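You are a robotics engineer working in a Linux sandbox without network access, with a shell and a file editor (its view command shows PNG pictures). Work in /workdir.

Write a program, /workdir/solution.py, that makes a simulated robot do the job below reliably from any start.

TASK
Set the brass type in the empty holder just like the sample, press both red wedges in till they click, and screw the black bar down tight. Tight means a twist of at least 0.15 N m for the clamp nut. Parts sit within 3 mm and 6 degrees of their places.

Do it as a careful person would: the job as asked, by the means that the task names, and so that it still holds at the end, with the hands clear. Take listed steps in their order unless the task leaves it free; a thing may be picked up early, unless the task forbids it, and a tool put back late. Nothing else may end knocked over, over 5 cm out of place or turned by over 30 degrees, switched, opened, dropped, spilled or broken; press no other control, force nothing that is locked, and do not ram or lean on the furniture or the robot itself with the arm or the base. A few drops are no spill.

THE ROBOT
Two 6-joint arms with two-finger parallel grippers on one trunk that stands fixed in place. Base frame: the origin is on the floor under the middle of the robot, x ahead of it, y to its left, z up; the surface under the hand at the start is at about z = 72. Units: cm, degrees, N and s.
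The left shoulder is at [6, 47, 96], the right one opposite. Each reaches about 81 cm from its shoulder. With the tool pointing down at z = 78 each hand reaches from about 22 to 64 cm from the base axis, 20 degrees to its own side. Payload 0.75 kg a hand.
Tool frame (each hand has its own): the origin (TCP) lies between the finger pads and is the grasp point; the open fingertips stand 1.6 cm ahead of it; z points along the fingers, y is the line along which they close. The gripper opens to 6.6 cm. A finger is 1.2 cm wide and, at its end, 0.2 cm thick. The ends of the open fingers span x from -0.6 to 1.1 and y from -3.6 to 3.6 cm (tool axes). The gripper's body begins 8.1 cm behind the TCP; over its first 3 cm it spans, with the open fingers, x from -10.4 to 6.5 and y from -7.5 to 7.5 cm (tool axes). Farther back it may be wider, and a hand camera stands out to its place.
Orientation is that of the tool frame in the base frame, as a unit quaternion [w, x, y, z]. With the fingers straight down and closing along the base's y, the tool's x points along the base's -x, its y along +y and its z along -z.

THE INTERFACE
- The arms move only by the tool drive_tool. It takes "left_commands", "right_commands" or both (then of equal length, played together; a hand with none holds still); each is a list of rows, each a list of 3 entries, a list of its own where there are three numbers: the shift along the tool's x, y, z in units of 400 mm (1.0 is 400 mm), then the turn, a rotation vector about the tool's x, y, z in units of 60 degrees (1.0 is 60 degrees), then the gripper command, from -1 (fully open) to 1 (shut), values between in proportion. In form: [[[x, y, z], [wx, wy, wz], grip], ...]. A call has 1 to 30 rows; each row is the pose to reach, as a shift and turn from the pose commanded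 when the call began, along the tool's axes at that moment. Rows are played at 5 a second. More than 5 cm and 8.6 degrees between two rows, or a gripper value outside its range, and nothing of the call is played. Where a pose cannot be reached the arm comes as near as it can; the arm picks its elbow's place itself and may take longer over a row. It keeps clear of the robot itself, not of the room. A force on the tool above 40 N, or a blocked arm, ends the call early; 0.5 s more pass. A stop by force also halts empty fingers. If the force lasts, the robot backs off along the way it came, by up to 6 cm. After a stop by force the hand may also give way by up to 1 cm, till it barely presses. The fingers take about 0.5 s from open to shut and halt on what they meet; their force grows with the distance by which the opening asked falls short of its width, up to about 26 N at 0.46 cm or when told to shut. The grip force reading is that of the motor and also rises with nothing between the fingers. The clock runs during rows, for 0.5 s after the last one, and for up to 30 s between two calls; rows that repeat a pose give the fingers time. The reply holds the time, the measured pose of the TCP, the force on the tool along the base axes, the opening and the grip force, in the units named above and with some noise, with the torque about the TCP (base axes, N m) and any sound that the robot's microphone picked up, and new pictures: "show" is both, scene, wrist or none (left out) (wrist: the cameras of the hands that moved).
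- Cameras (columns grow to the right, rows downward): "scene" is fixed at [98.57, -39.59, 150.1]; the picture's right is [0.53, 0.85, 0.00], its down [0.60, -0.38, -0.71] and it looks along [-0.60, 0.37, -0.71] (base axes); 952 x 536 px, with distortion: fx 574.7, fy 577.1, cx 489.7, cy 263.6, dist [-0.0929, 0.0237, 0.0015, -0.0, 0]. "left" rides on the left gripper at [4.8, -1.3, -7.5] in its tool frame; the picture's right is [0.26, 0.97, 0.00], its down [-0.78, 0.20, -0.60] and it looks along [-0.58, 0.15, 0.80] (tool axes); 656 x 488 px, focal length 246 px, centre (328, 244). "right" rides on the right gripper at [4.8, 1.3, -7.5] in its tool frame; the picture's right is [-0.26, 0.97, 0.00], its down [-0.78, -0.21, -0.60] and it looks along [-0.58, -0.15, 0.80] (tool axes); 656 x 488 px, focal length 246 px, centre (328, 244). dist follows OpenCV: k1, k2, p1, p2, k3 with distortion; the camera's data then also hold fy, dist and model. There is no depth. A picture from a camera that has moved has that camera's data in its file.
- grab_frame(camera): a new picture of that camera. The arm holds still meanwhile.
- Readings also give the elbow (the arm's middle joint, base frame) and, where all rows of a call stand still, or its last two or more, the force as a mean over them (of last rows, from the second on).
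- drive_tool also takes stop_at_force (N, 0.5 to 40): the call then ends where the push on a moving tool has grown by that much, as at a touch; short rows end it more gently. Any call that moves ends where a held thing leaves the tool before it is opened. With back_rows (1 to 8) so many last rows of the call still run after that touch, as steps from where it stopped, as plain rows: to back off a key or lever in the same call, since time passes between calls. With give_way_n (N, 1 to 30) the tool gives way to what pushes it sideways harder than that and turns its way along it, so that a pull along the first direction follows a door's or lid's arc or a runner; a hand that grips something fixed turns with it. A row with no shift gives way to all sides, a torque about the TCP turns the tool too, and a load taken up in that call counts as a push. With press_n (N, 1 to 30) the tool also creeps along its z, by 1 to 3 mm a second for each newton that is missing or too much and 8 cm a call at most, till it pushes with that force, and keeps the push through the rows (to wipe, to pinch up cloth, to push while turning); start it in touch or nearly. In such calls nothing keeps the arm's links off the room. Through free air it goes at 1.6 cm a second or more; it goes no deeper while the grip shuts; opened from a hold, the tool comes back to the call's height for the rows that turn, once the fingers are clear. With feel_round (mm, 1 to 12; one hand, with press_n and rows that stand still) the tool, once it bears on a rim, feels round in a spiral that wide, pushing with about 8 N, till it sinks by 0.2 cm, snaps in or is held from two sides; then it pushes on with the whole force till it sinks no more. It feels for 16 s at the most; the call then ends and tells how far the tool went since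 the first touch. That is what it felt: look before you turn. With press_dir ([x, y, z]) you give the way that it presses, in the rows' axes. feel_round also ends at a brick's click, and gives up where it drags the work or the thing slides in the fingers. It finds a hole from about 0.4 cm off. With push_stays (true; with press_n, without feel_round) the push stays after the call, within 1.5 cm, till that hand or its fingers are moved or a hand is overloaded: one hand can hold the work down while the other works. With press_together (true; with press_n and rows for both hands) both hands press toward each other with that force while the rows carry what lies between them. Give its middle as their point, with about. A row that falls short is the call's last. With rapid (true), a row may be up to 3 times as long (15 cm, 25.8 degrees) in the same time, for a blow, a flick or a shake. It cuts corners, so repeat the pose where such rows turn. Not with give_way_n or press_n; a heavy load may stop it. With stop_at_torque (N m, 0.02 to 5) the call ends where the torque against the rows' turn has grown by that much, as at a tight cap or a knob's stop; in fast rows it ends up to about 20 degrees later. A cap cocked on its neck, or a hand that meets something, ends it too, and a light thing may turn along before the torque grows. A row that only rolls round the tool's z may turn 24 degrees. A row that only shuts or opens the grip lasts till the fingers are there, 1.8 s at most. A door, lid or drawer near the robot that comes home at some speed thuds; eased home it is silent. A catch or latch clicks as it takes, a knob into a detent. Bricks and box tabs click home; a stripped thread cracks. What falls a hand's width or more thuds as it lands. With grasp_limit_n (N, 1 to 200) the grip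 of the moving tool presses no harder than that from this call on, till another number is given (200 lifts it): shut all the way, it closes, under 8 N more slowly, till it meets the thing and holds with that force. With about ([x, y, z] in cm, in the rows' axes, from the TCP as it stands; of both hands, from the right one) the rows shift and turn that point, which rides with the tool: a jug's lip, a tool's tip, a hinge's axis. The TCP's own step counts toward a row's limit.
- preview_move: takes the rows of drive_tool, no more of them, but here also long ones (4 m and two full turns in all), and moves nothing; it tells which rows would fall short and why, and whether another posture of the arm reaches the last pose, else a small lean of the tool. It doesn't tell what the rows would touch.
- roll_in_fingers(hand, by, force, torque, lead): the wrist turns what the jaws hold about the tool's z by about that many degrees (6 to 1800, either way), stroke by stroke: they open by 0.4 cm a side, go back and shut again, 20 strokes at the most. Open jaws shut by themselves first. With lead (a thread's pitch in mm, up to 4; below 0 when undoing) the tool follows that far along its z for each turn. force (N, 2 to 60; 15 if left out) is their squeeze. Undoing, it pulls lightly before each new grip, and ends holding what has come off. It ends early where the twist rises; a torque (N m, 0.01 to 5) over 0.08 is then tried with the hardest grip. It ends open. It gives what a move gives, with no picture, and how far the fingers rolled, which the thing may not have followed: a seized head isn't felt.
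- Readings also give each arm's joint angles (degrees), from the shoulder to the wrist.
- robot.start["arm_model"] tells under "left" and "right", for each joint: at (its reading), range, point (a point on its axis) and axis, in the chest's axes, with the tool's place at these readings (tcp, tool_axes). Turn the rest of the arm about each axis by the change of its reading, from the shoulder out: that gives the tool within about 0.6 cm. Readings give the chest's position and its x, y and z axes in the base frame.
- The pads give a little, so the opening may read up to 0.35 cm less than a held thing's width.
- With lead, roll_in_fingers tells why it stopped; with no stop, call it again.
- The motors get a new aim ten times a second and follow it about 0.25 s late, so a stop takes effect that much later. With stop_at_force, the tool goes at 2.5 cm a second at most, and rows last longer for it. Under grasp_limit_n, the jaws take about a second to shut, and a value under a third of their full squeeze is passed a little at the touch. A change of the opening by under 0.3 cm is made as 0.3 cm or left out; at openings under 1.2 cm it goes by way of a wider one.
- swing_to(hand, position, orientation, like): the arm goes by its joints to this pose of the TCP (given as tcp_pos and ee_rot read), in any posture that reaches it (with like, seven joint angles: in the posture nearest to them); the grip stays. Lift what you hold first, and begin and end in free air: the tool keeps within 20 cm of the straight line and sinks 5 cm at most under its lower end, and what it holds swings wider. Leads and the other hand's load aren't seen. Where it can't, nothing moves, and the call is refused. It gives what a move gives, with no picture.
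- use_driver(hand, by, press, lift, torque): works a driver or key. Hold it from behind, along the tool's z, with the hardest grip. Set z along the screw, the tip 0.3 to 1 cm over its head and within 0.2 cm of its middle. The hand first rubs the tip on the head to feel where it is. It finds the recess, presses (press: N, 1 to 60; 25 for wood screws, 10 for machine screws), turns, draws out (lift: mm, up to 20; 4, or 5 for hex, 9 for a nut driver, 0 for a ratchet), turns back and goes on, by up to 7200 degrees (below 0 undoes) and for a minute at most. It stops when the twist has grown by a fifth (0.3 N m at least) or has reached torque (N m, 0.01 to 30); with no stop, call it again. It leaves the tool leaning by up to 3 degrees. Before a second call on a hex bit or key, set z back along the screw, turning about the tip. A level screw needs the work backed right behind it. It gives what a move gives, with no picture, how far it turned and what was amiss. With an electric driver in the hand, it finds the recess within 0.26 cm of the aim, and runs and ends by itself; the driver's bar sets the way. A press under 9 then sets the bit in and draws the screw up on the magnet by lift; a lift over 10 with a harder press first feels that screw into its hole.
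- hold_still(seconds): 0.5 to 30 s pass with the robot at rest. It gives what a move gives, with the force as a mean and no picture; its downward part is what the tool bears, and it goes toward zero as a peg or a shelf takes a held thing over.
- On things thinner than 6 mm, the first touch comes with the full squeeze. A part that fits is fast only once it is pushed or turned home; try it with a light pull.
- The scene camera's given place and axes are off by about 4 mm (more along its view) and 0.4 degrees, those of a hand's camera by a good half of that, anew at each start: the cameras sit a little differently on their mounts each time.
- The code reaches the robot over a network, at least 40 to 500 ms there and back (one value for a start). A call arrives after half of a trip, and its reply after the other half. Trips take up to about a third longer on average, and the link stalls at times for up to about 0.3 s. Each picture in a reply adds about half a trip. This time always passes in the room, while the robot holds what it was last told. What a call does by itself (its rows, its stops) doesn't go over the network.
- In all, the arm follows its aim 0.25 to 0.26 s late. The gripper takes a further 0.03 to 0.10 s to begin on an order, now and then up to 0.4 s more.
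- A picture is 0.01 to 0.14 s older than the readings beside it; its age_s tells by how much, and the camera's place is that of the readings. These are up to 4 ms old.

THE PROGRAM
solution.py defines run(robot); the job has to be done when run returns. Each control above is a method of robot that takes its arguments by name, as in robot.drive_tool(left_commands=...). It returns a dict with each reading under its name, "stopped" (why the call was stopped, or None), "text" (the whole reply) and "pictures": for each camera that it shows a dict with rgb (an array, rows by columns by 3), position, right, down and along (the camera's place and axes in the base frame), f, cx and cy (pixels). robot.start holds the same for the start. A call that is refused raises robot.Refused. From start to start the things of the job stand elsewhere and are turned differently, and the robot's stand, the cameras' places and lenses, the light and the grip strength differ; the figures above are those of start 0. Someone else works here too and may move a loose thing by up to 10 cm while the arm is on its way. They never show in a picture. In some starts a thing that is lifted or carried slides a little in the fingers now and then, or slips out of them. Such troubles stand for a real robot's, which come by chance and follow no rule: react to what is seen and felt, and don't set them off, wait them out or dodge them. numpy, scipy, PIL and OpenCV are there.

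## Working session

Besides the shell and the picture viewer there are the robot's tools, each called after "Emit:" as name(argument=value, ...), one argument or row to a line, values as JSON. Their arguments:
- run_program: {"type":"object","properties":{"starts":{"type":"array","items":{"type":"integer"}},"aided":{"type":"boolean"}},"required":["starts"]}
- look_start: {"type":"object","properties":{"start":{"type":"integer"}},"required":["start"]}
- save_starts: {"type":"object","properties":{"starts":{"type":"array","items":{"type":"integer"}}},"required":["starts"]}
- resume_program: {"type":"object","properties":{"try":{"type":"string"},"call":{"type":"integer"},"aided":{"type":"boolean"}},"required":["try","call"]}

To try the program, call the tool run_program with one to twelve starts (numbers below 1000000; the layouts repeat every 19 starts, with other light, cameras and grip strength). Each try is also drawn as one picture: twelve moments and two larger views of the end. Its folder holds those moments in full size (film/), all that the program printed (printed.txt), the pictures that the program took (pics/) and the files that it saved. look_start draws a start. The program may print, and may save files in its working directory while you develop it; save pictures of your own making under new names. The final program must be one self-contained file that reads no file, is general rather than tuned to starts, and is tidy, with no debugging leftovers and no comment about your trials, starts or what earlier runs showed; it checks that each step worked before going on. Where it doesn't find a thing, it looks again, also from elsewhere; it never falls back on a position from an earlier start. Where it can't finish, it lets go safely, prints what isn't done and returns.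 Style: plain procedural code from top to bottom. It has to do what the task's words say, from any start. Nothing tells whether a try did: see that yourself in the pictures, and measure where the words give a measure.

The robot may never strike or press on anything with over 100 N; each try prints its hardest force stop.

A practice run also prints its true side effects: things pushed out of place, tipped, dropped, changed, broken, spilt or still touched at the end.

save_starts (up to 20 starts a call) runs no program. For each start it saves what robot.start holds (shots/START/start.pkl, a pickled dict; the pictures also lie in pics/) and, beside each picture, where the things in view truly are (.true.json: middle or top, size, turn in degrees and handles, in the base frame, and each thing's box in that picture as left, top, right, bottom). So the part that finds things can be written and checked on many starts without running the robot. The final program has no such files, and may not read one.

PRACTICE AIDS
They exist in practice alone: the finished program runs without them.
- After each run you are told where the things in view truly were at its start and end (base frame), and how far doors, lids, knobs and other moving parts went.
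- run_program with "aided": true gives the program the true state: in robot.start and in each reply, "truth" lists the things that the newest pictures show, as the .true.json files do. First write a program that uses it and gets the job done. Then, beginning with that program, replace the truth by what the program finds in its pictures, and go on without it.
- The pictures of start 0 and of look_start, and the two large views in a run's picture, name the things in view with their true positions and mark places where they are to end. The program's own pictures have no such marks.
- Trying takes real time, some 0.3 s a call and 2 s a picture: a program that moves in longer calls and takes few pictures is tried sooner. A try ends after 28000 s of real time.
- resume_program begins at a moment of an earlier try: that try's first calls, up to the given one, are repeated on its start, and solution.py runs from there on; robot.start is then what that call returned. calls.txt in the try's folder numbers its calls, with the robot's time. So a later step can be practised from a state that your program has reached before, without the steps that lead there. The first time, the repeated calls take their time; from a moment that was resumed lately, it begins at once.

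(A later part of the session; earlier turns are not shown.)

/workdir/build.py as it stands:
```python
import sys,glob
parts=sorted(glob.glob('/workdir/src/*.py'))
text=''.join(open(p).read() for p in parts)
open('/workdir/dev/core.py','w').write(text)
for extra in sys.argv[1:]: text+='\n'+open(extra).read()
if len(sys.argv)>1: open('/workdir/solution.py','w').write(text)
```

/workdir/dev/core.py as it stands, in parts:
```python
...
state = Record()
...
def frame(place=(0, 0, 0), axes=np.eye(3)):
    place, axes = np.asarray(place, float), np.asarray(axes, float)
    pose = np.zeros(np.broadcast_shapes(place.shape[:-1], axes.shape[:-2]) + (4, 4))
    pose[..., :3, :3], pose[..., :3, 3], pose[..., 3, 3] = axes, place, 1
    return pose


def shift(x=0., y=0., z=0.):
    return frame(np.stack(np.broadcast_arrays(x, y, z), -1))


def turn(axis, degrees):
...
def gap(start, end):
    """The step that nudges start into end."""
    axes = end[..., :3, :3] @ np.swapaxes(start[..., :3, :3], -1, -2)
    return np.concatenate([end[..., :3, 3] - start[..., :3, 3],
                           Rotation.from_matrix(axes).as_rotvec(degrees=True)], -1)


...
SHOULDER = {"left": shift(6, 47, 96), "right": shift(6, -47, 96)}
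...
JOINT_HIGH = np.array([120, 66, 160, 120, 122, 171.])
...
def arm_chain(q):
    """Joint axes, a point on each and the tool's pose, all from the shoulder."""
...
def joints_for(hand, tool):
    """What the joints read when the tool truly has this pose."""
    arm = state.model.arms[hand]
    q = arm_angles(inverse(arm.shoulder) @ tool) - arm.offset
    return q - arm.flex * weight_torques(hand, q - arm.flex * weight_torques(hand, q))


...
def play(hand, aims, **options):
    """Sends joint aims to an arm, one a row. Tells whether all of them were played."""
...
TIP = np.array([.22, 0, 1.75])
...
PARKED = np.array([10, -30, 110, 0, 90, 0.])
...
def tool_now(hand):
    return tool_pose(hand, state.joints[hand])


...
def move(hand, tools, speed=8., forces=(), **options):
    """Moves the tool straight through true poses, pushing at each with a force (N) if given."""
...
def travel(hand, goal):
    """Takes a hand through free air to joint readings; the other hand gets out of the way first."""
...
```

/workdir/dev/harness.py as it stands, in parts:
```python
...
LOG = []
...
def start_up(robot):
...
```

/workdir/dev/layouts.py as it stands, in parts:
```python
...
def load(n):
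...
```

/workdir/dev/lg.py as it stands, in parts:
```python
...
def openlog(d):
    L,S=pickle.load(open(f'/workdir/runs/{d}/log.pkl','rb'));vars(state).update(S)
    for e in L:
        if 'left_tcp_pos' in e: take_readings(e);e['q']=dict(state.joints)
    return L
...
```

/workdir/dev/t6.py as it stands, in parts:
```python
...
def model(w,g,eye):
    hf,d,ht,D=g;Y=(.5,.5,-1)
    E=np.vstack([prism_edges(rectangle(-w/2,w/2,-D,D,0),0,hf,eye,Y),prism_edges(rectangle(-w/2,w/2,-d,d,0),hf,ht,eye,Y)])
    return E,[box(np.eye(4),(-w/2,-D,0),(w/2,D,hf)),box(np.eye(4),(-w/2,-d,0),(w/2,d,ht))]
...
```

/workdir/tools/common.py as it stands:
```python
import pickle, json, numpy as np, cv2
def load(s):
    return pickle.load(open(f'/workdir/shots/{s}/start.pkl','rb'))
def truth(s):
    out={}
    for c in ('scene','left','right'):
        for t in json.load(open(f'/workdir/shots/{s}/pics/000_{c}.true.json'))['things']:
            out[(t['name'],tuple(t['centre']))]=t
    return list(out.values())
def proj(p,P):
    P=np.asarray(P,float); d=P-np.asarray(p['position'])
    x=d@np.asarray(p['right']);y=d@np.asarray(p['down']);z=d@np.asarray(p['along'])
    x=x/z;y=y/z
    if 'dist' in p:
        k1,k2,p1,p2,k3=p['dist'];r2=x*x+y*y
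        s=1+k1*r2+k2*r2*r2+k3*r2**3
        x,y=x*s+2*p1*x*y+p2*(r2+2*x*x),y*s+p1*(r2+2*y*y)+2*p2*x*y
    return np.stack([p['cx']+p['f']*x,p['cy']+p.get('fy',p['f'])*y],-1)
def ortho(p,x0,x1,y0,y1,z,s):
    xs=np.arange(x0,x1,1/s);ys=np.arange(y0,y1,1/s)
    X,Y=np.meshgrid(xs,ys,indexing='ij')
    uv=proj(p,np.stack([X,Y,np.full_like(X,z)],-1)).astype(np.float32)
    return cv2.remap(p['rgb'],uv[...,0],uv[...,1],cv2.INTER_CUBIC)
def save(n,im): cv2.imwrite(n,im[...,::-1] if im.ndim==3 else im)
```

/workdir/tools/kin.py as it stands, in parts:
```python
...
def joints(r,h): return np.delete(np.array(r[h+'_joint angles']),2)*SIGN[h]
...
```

```bash
cd /workdir && cat > dev/e10.py <<'EOF'
def main(robot):
    start_up(robot)
    travel('left', PARKED)
    for hand in ('right',):
        base = np.array([35, 55, 22, 0, 30, 0.])
        travel(hand, base)
        for q2 in (62, 64, 66, 67, 68, 69, 70, 71, 73):
            aim = base.copy(); aim[1] = q2; aim[2] = 18; aim[4] = 20 if q2 < 66 else 14
            ok = play(hand, [aim, aim]); t = LOG[-1 if ok else -2]['text']
            print(q2, ok, np.round(state.joints[hand], 1), round(tool_now(hand)[2, 3], 1), t[t.index('out of reach') - 60:][:150].replace('\n', ' ') if 'out of reach' in t else '')
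        for q3 in (12, 13, 14):
            aim = np.array([35, 60, q3, 0, 30, 0.]); ok = play(hand, [aim, aim]); print('e', q3, ok, np.round(state.joints[hand], 1))
EOF
python build.py dev/harness.py dev/e10.py; cd dev; python - <<'EOF'
from lg import *
import glob
for r in ('006_start0','006_start14','006_start3','006_start7','005_start1','005_start2','010_start0','022_start1','022_start3'):
    try:
        S=pickle.load(open(f'/workdir/runs/{r}/log.pkl','rb'))[1];v=S['values'];print(r,v[12:18],v[36:42],v[19:21],v[43:45])
    except Exception as e: print(r,e)
q=np.array([35,73,18,0,14,0.]);print((SHOULDER['right']@arm_chain(q)[2])[:3,3])
EOF
```

```text
006_start0 [ 2.67 -0.82  0.09 -4.36  0.6   2.7 ] [ 1.34 -0.6   0.68 -0.1  -2.68  1.59] [-0.01  0.  ] [-0.01  0.01]
006_start14 [-0.25 -0.36 -0.11  1.57 -0.49 -0.69] [-0.32 -0.39 -0.13  1.67  0.01 -1.73] [-0. -0.] [-0. -0.]
006_start3 [ 0.18 -0.87  1.68 -1.54 -1.95 -0.91] [-1.52  0.04 -0.9   1.76  4.66 -0.36] [-0.01  0.04] [ 0.   -0.02]
006_start7 [ 0.75 -0.77  0.04 -2.95 -0.51 -2.45] [ 0.48 -0.02  0.27 -1.67  0.23  3.38] [-0.  0.] [-0.    0.01]
005_start1 [Errno 2] No such file or directory: '/workdir/runs/005_start1/log.pkl'
005_start2 [Errno 2] No such file or directory: '/workdir/runs/005_start2/log.pkl'
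010_start0 [ 1.56  0.28 -0.82 -4.08  0.35  1.12] [ 0.28 -1.15  0.68 -0.6  -2.73  0.07] [-0.01 -0.  ] [0.04 0.01]
022_start1 [-0.83  0.17 -0.55  0.57 -0.76 -0.36] [ 0.86  0.62 -0.18 -3.27  0.88 -0.7 ] [-0.02  0.02] [-0.   -0.06]
022_start3 [-0.46 -1.84  2.44 -1.08 -2.71 -1.13] [-0.91  0.05  0.18  1.68  3.6   0.7 ] [0.09 0.06] [ 0.   -0.07]
[71.31 -1.27 93.34]
```

Emit:
run_program(
  starts=[3],
)

```text
start 3: the program ran to its end; ended at 27 s after 18 calls; force stops 1, the hardest at 40 N; side effects: none; picture: runs/027_start3/film.png
truly, at the start (base frame, cm): letter k type middle [47.2, -6.5, 73.6], turned -32.0 degrees; letter e type middle [45.5, -1.2, 73.6], turned 123.0 degrees; letter e type middle [46.1, 28.8, 73.6], turned -161.0 degrees; letter p type middle [41.9, 22.2, 73.6], turned -179.0 degrees; letter s type middle [50.7, 24.7, 73.6], turned 175.0 degrees; flower type middle [58.2, 16.1, 73.6], turned -18.0 degrees; letter w type middle [57.1, 32.5, 73.6], turned 178.0 degrees; letter a type middle [63.9, 17.3, 73.6], turned -30.0 degrees; letter r type middle [58.9, 21.6, 73.6], turned -71.0 degrees; letter m type middle [48.9, 33.8, 73.6], turned 38.0 degrees; flower type middle [47.4, 6.4, 73.6], turned -66.0 degrees; clamp bar middle [49.6, -33.4, 73.2], turned -87.0 degrees; red wedge middle [57.9, 10.7, 72.8], turned 41.0 degrees; clamp nut middle [45.6, -14.2, 72.7], turned 94.0 degrees; red wedge middle [45.3, 11.1, 72.8], turned -165.0 degrees; clamp nut middle [44.8, -30.7, 72.7], turned -20.0 degrees
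truly, at the end (base frame, cm): letter k type middle [47.2, -6.5, 73.6], turned -32.0 degrees; letter e type middle [45.5, -1.2, 73.6], turned 123.0 degrees; letter e type middle [46.1, 28.8, 73.6], turned -161.0 degrees; letter p type middle [41.9, 22.2, 73.6], turned -179.0 degrees; letter s type middle [50.7, 24.7, 73.6], turned 175.0 degrees; flower type middle [58.2, 16.1, 73.6], turned -18.0 degrees; letter w type middle [57.1, 32.5, 73.6], turned 178.0 degrees; letter a type middle [63.9, 17.3, 73.6], turned -30.0 degrees; letter r type middle [58.9, 21.6, 73.6], turned -71.0 degrees; letter m type middle [48.9, 33.8, 73.6], turned 38.0 degrees; flower type middle [47.4, 6.4, 73.6], turned -66.0 degrees; clamp bar middle [49.6, -33.4, 73.2], turned -87.0 degrees; red wedge middle [57.9, 10.7, 72.8], turned 41.0 degrees; clamp nut middle [45.6, -14.2, 72.7], turned 94.0 degrees; red wedge middle [45.3, 11.1, 72.8], turned -165.0 degrees; clamp nut middle [44.8, -30.7, 72.7], turned -20.0 degrees
62 True [34.9 61.4 20.9  0.3 22.5 -0.2] 31.3 
64 False [35.  61.6 20.3  0.2 23.4 -0.2] 31.2 
66 True [34.9 62.2 19.9 -1.  14.   1.1] 33.8 
67 True [34.9 62.1 20.   0.2 13.9 -0.4] 34.0 
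68 True [34.9 62.4 19.6 -0.1 13.8 -0.2] 33.9 
69 True [34.9 62.9 21.  -0.  12.8 -0. ] 32.4 
70 True [34.9 63.2 20.9 -0.4 12.8  0.3] 32.1 
71 True [34.9 62.8 21.  -0.8 13.3  0.5] 32.3 
73 False [34.9 64.1 22.7 -0.8 12.2  0.8] 29.4 , 11.6, 1.5] right_elbow: [30.31, -30.0, 103.41] right hand out of reach, approached as far as the arm can: row 1 (row 1: joint 2 at its end (1 is at 
e 12 True [35.  60.4 18.4  0.5 28.3 -1. ]
e 13 True [35.  60.7 20.2  0.6 29.7 -0.6]
e 14 True [35.  60.4 20.1  0.7 28.3 -0.5]
```

```bash
cd /workdir/dev; python - <<'EOF'
from lg import *
L=openlog('027_start3')
for e in L[2:]:
    print(e['n'],e['name'],e['rows'],e['aim']['right'],e['q']['right'],e['right_ft_force'],e['stopped'])
t=[e['text'] for e in L if 'out of reach' in e['text']][0];print(t[t.index('out of reach'):][:500])
EOF
```

```text
3 drive_tool 11 [53.64 23.17 68.42 -0.24 87.98 53.3 ] [53.63 24.33 68.82 -0.19 88.23 53.3 ] [-0.3, 0.0, 0.2] None
4 drive_tool 15 [34.75 54.04 21.15  0.15 29.58 -0.25] [34.99 55.68 21.21  0.3  30.22 -0.2 ] [-3.9, -2.8, -0.3] None
5 drive_tool 3 [35. 62. 18.  0. 20.  0.] [34.94 61.39 20.91  0.3  22.51 -0.19] [-29.7, -20.8, -3.6] None
6 drive_tool 2 [34.96 60.8  18.93  0.11 23.13 -0.08] [34.96 62.47 19.39  0.11 23.4  -0.08] [2.1, 1.2, 0.5] stopped in row 2 (right hand): the force on the tool passed its limit at 40 N (the readings are from after the stop); the commanded pose is now the measured one
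7 swing_to 0 [34.96 60.8  18.93  0.11 23.13 -0.08] [34.96 61.58 20.3   0.2  23.42 -0.21] [-5.8, -4.5, -1.2] None
8 drive_tool 2 [35. 66. 18.  0. 14.  0.] [34.94 62.2  19.93 -1.   14.04  1.1 ] [-9.4, -7.3, 2.1] None
9 drive_tool 2 [35. 67. 18.  0. 14.  0.] [34.94 62.08 20.    0.19 13.9  -0.41] [-12.5, -9.0, 2.9] None
10 drive_tool 2 [35. 68. 18.  0. 14.  0.] [34.92 62.45 19.57 -0.09 13.79 -0.19] [-10.5, -6.4, 4.2] None
11 drive_tool 2 [35. 69. 18.  0. 14.  0.] [34.91 62.89 21.01 -0.   12.81 -0.  ] [-16.1, -10.9, 4.3] None
12 drive_tool 2 [35. 70. 18.  0. 14.  0.] [34.93 63.16 20.91 -0.4  12.83  0.3 ] [-12.3, -9.5, 6.0] None
13 drive_tool 2 [35. 71. 18.  0. 14.  0.] [34.92 62.85 20.98 -0.77 13.3   0.52] [-18.7, -13.7, 4.8] None
14 drive_tool 2 [34.92 63.16 23.13 -1.61 11.33  1.49] [34.92 64.85 23.59 -1.61 11.6   1.49] [-12.0, -9.0, 5.2] None
15 swing_to 0 [34.92 63.16 23.13 -1.61 11.33  1.49] [34.94 64.14 22.7  -0.8  12.22  0.79] [0.0, 0.5, 0.3] None
16 drive_tool 3 [35. 60. 12.  0. 30.  0.] [34.99 60.39 18.41  0.52 28.32 -0.98] [-5.7, -3.0, -3.3] None
17 drive_tool 2 [35. 60. 13.  0. 30.  0.] [34.98 60.67 20.21  0.61 29.73 -0.59] [-19.2, -12.7, -5.4] None
18 drive_tool 2 [35. 60. 14.  0. 30.  0.] [34.97 60.38 20.11  0.7  28.33 -0.5 ] [-2.9, -0.8, -1.8] None
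out of reach, approached as far as the arm can: row 1 (row 1: joint 2 at its end (1 is at the shoulder); short by 0.9 cm and 1.0 degrees)
right joints allow a turn about the tool's z of: [180.0, -180.0]
chest position: [-0.01, -0.02, 95.99]
chest axes: [[1.0, 0.0, 0.0], [0.0, 1.0, 0.0], [0.0, 0.0, 1.0]]
stops so far: 1, the hardest at 40 N
```

View /workdir/runs/027_start3/film.png

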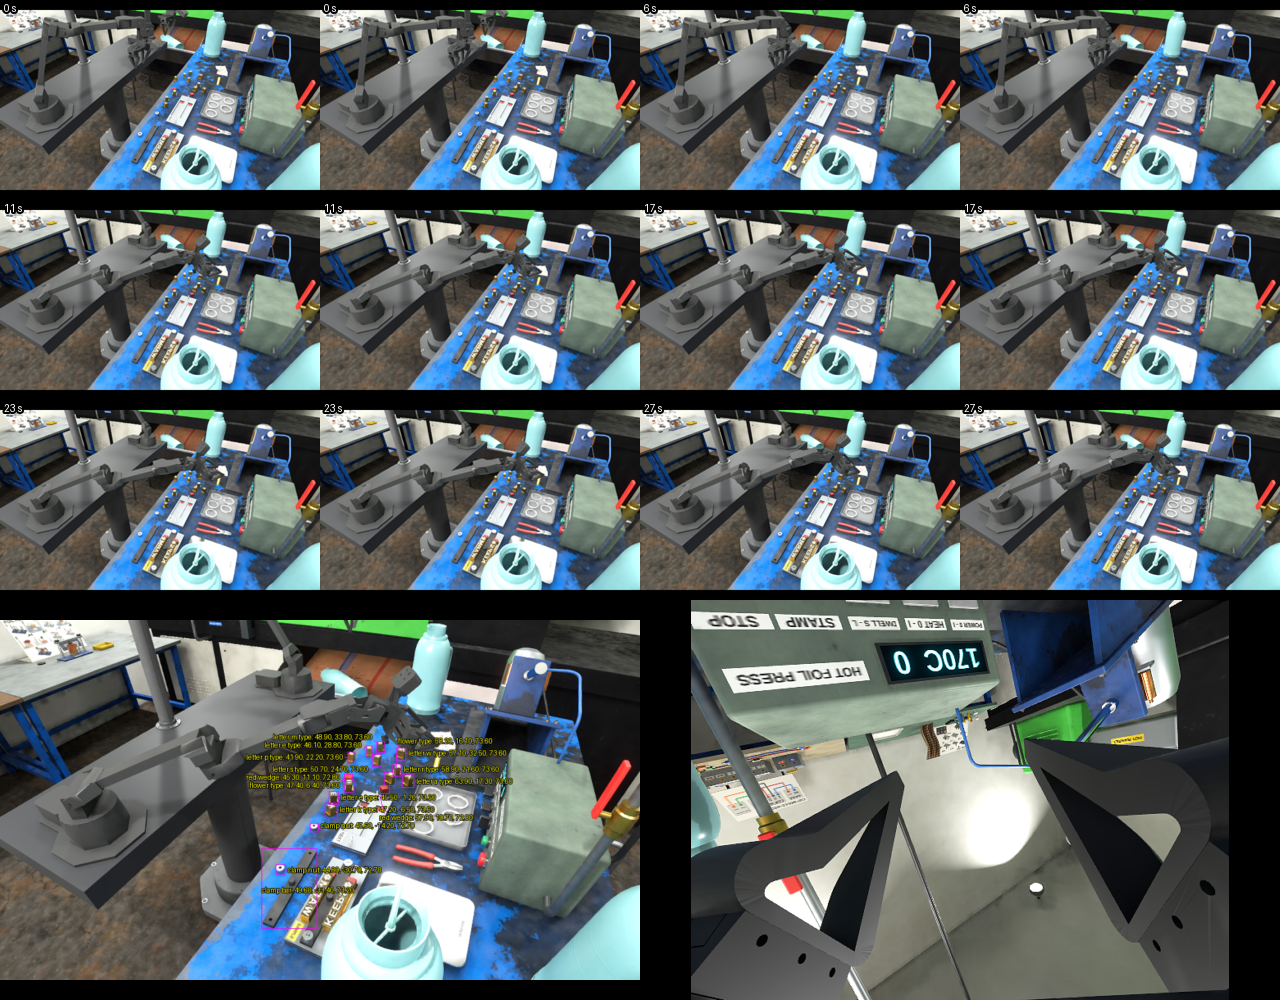

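```bash
cd /workdir && cat > dev/e10.py <<'EOF'
def main(robot):
    start_up(robot)
    JOINT_HIGH[1] = 80; hand = 'right'
    sh = state.model.arms[hand].shoulder[:3, 3]
    def pose(d, tilt): return shift(sh[0], sh[1], 0) @ turn(2, 42) @ shift(d, 0, 5.5) @ turn(1, 180 - tilt) @ turn(2, 180) @ frame(-TIP)
    for tilt, ds in ((50, (72, 73.5, 74.5, 75.2, 75.8, 76.2, 76.6)), (35, (70, 70.8, 71.4, 71.8, 72.2))):
        travel(hand, joints_for(hand, shift(z=1) @ pose(ds[0], tilt)))
        for d in ds:
            t = pose(d, tilt); q = joints_for(hand, t)
            if not np.isfinite(q).all(): break
            ok = move(hand, [t], rest=2); e = LOG[-1 if ok else -2]; x = e['text']
            print(d, ok, np.round(q[1:3], 1), np.round(state.joints[hand][1:3], 1), np.round(gap(t, tool_now(hand))[:3], 1), e['right_ft_force'], 'OOR' * ('out of reach' in x), (e['stopped'] or '')[:60])
EOF
python build.py dev/harness.py dev/e10.py
```

```text
(no output)
```

Emit:
run_program(
  starts=[3],
)

```text
start 3: the program ran to its end; ended at 15 s after 5 calls; force stops 0; side effects: none; picture: runs/028_start3/film.png
truly, at the start (base frame, cm): letter k type middle [47.2, -6.5, 73.6], turned -32.0 degrees; letter e type middle [45.5, -1.2, 73.6], turned 123.0 degrees; letter e type middle [46.1, 28.8, 73.6], turned -161.0 degrees; letter p type middle [41.9, 22.2, 73.6], turned -179.0 degrees; letter s type middle [50.7, 24.7, 73.6], turned 175.0 degrees; flower type middle [58.2, 16.1, 73.6], turned -18.0 degrees; letter w type middle [57.1, 32.5, 73.6], turned 178.0 degrees; letter a type middle [63.9, 17.3, 73.6], turned -30.0 degrees; letter r type middle [58.9, 21.6, 73.6], turned -71.0 degrees; letter m type middle [48.9, 33.8, 73.6], turned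 38.0 degrees; flower type middle [47.4, 6.4, 73.6], turned -66.0 degrees; clamp bar middle [49.6, -33.4, 73.2], turned -87.0 degrees; red wedge middle [57.9, 10.7, 72.8], turned 41.0 degrees; clamp nut middle [45.6, -14.2, 72.7], turned 94.0 degrees; red wedge middle [45.3, 11.1, 72.8], turned -165.0 degrees; clamp nut middle [44.8, -30.7, 72.7], turned -20.0 degrees
truly, at the end (base frame, cm): letter k type middle [47.2, -6.5, 73.6], turned -32.0 degrees; letter e type middle [45.5, -1.2, 73.6], turned 123.0 degrees; letter e type middle [46.1, 28.8, 73.6], turned -161.0 degrees; letter p type middle [41.9, 22.2, 73.6], turned -179.0 degrees; letter s type middle [50.7, 24.7, 73.6], turned 175.0 degrees; flower type middle [58.2, 16.1, 73.6], turned -18.0 degrees; letter w type middle [57.1, 32.5, 73.6], turned 178.0 degrees; letter a type middle [63.9, 17.3, 73.6], turned -30.0 degrees; letter r type middle [58.9, 21.6, 73.6], turned -71.0 degrees; letter m type middle [48.9, 33.8, 73.6], turned 38.0 degrees; flower type middle [47.4, 6.4, 73.6], turned -66.0 degrees; clamp bar middle [49.6, -33.4, 73.2], turned -87.0 degrees; red wedge middle [57.9, 10.7, 72.8], turned 41.0 degrees; clamp nut middle [45.6, -14.2, 72.7], turned 94.0 degrees; red wedge middle [45.3, 11.1, 72.8], turned -165.0 degrees; clamp nut middle [44.8, -30.7, 72.7], turned -20.0 degrees
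Traceback (most recent call last):
  File "solution.py", line 1500, in run
    try: main(Spy(robot))
         ~~~~^^^^^^^^^^^^
  File "solution.py", line 1534, in main
    ok = move(hand, [t], rest=2); e = LOG[-1 if ok else -2]; x = e['text']
  File "solution.py", line 922, in move
    raise Trouble("a pose is out of reach")
<run_path>.Trouble: a pose is out of reach
```

```bash
cd /workdir && cat > dev/e10.py <<'EOF'
def main(robot):
    start_up(robot)
    JOINT_HIGH[1] = 80; hand = 'right'
    def pose(y, tilt): return shift(2.5, y, 5.5) @ turn(1, -15) @ turn(2, 90) @ turn(1, 180 - tilt) @ turn(2, 180) @ frame(-TIP)
    for tilt in (45, 30):
        ys = np.arange(-4, 12, .1); q = joints_for(hand, np.array([pose(y, tilt) for y in ys]))
        ys = [ys[np.nanargmin(abs(q[:, 1] - a))] for a in (58, 62, 64, 66, 67.5, 69, 70.5, 72)]
        travel(hand, joints_for(hand, shift(z=1) @ pose(ys[0], tilt)))
        for d in ys:
            t = pose(d, tilt); q = joints_for(hand, t)
            ok = move(hand, [t], rest=2); e = LOG[-1 if ok else -2]; x = e['text']
            print('%.1f' % d, ok, np.round(q[1:3], 1), np.round(state.joints[hand][1:3], 1), np.round(gap(t, tool_now(hand))[:3], 1), e['right_ft_force'], 'OOR' * ('out of reach' in x), (e['stopped'] or '')[:60])
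EOF
python build.py dev/harness.py dev/e10.py; cd dev; python - <<'EOF'
from layouts import *
load(3);hand='right'
def pose(y, tilt): return shift(2.5, y, 5.5) @ turn(1, -15) @ turn(2, 90) @ turn(1, 180 - tilt) @ turn(2, 180) @ frame(-TIP)
for tilt in (45,30):
  for y in (-4,0,3,5,7): print(joints_for(hand,pose(y,tilt)))
EOF
```

```text
[23.65 56.67 63.97 58.07 42.74 68.33]
[27.42 60.41 56.15 54.17 42.27 76.07]
[30.08 64.13 48.42 50.2  42.81 82.95]
[31.79 67.35 41.79 46.98 43.88 88.22]
[33.43 71.73 32.79 43.07 46.03 94.41]
[28.27 55.26 59.57 30.19 41.91 95.42]
[ 31.81  60.31  49.33  25.89  44.96 103.17]
[ 34.29  65.73  38.35  22.46  49.06 109.25]
[ 35.87  71.56  26.56  19.9   54.07 113.85]
[nan nan nan nan nan nan]
```

Emit:
run_program(
  starts=[3],
)

```text
start 3: the program ran to its end; ended at 40 s after 21 calls; force stops 0; side effects: none; picture: runs/029_start3/film.png
truly, at the start (base frame, cm): letter k type middle [47.2, -6.5, 73.6], turned -32.0 degrees; letter e type middle [45.5, -1.2, 73.6], turned 123.0 degrees; letter e type middle [46.1, 28.8, 73.6], turned -161.0 degrees; letter p type middle [41.9, 22.2, 73.6], turned -179.0 degrees; letter s type middle [50.7, 24.7, 73.6], turned 175.0 degrees; flower type middle [58.2, 16.1, 73.6], turned -18.0 degrees; letter w type middle [57.1, 32.5, 73.6], turned 178.0 degrees; letter a type middle [63.9, 17.3, 73.6], turned -30.0 degrees; letter r type middle [58.9, 21.6, 73.6], turned -71.0 degrees; letter m type middle [48.9, 33.8, 73.6], turned 38.0 degrees; flower type middle [47.4, 6.4, 73.6], turned -66.0 degrees; clamp bar middle [49.6, -33.4, 73.2], turned -87.0 degrees; red wedge middle [57.9, 10.7, 72.8], turned 41.0 degrees; clamp nut middle [45.6, -14.2, 72.7], turned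 94.0 degrees; red wedge middle [45.3, 11.1, 72.8], turned -165.0 degrees; clamp nut middle [44.8, -30.7, 72.7], turned -20.0 degrees
truly, at the end (base frame, cm): letter k type middle [47.2, -6.5, 73.6], turned -32.0 degrees; letter e type middle [45.5, -1.2, 73.6], turned 123.0 degrees; letter e type middle [46.1, 28.8, 73.6], turned -161.0 degrees; letter p type middle [41.9, 22.2, 73.6], turned -179.0 degrees; letter s type middle [50.7, 24.7, 73.6], turned 175.0 degrees; flower type middle [58.2, 16.1, 73.6], turned -18.0 degrees; letter w type middle [57.1, 32.5, 73.6], turned 178.0 degrees; letter a type middle [63.9, 17.3, 73.6], turned -30.0 degrees; letter r type middle [58.9, 21.6, 73.6], turned -71.0 degrees; letter m type middle [48.9, 33.8, 73.6], turned 38.0 degrees; flower type middle [47.4, 6.4, 73.6], turned -66.0 degrees; clamp bar middle [49.6, -33.4, 73.2], turned -87.0 degrees; red wedge middle [57.9, 10.7, 72.8], turned 41.0 degrees; clamp nut middle [45.6, -14.2, 72.7], turned 94.0 degrees; red wedge middle [45.3, 11.1, 72.8], turned -165.0 degrees; clamp nut middle [44.8, -30.7, 72.7], turned -20.0 degrees
-2.0 True [58.  62.1] [58.  61.7] [ 0.2 -0.1  0.1] [0.1, 0.8, 0.7]  
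1.8 True [62.  53.8] [62.  53.6] [-0.1  0.1  0. ] [-3.7, -2.7, 1.2]  
3.3 True [64.  49.7] [63.8 49.9] [-0.1 -0.   0. ] [-4.2, -2.1, 0.4]  
4.6 True [65.9 45.6] [65.9 45.2] [-0.1  0.1  0.1] [-4.3, -3.3, 0.9]  
5.5 True [67.5 42.4] [67.1 43.1] [-0.  -0.1  0.1] [-4.8, -3.5, 0.9]  
6.3 True [69.1 39.1] [68.3 39.6] [ 0.1 -0.   0.6] [-5.4, -4.5, 1.5]  
6.9 True [70.4 36.4] [68. 37.] [0.5 0.1 2.5] [-10.0, -7.2, 3.6]  
7.5 True [72.  33.2] [67.8 35.6] [0.5 0.2 3.6] [-10.3, -6.7, 5.1]  
-1.2 True [58.1 54.8] [57.6 55.2] [ 0.  -0.1  0.3] [-3.6, -1.6, 0.0]  
1.5 True [62.  46.8] [61.6 47.4] [-0.  -0.2  0.1] [-4.7, -3.4, 0.5]  
2.6 True [64.  42.7] [63.4 43.7] [-0.1 -0.2  0.1] [-3.8, -3.0, 1.2]  
3.5 True [65.9 38.9] [65.4 39.6] [-0.  -0.1  0.1] [-3.3, -3.2, 0.7]  
4.1 True [67.4 35.9] [67.2 36. ] [ 0.1 -0.1  0.1] [-5.1, -3.5, 0.7]  
4.7 True [69.1 32.5] [67.2 32.7] [0.4 0.2 2. ] [-8.6, -7.0, 1.8]  
5.1 True [70.4 29.9] [66.7 30. ] [0.8 0.4 4.4] [-13.7, -10.6, 4.4]  
5.5 True [71.9 26.7] [66.7 28.7] [0.9 0.5 5.2] [-8.5, -6.8, 4.2]
```

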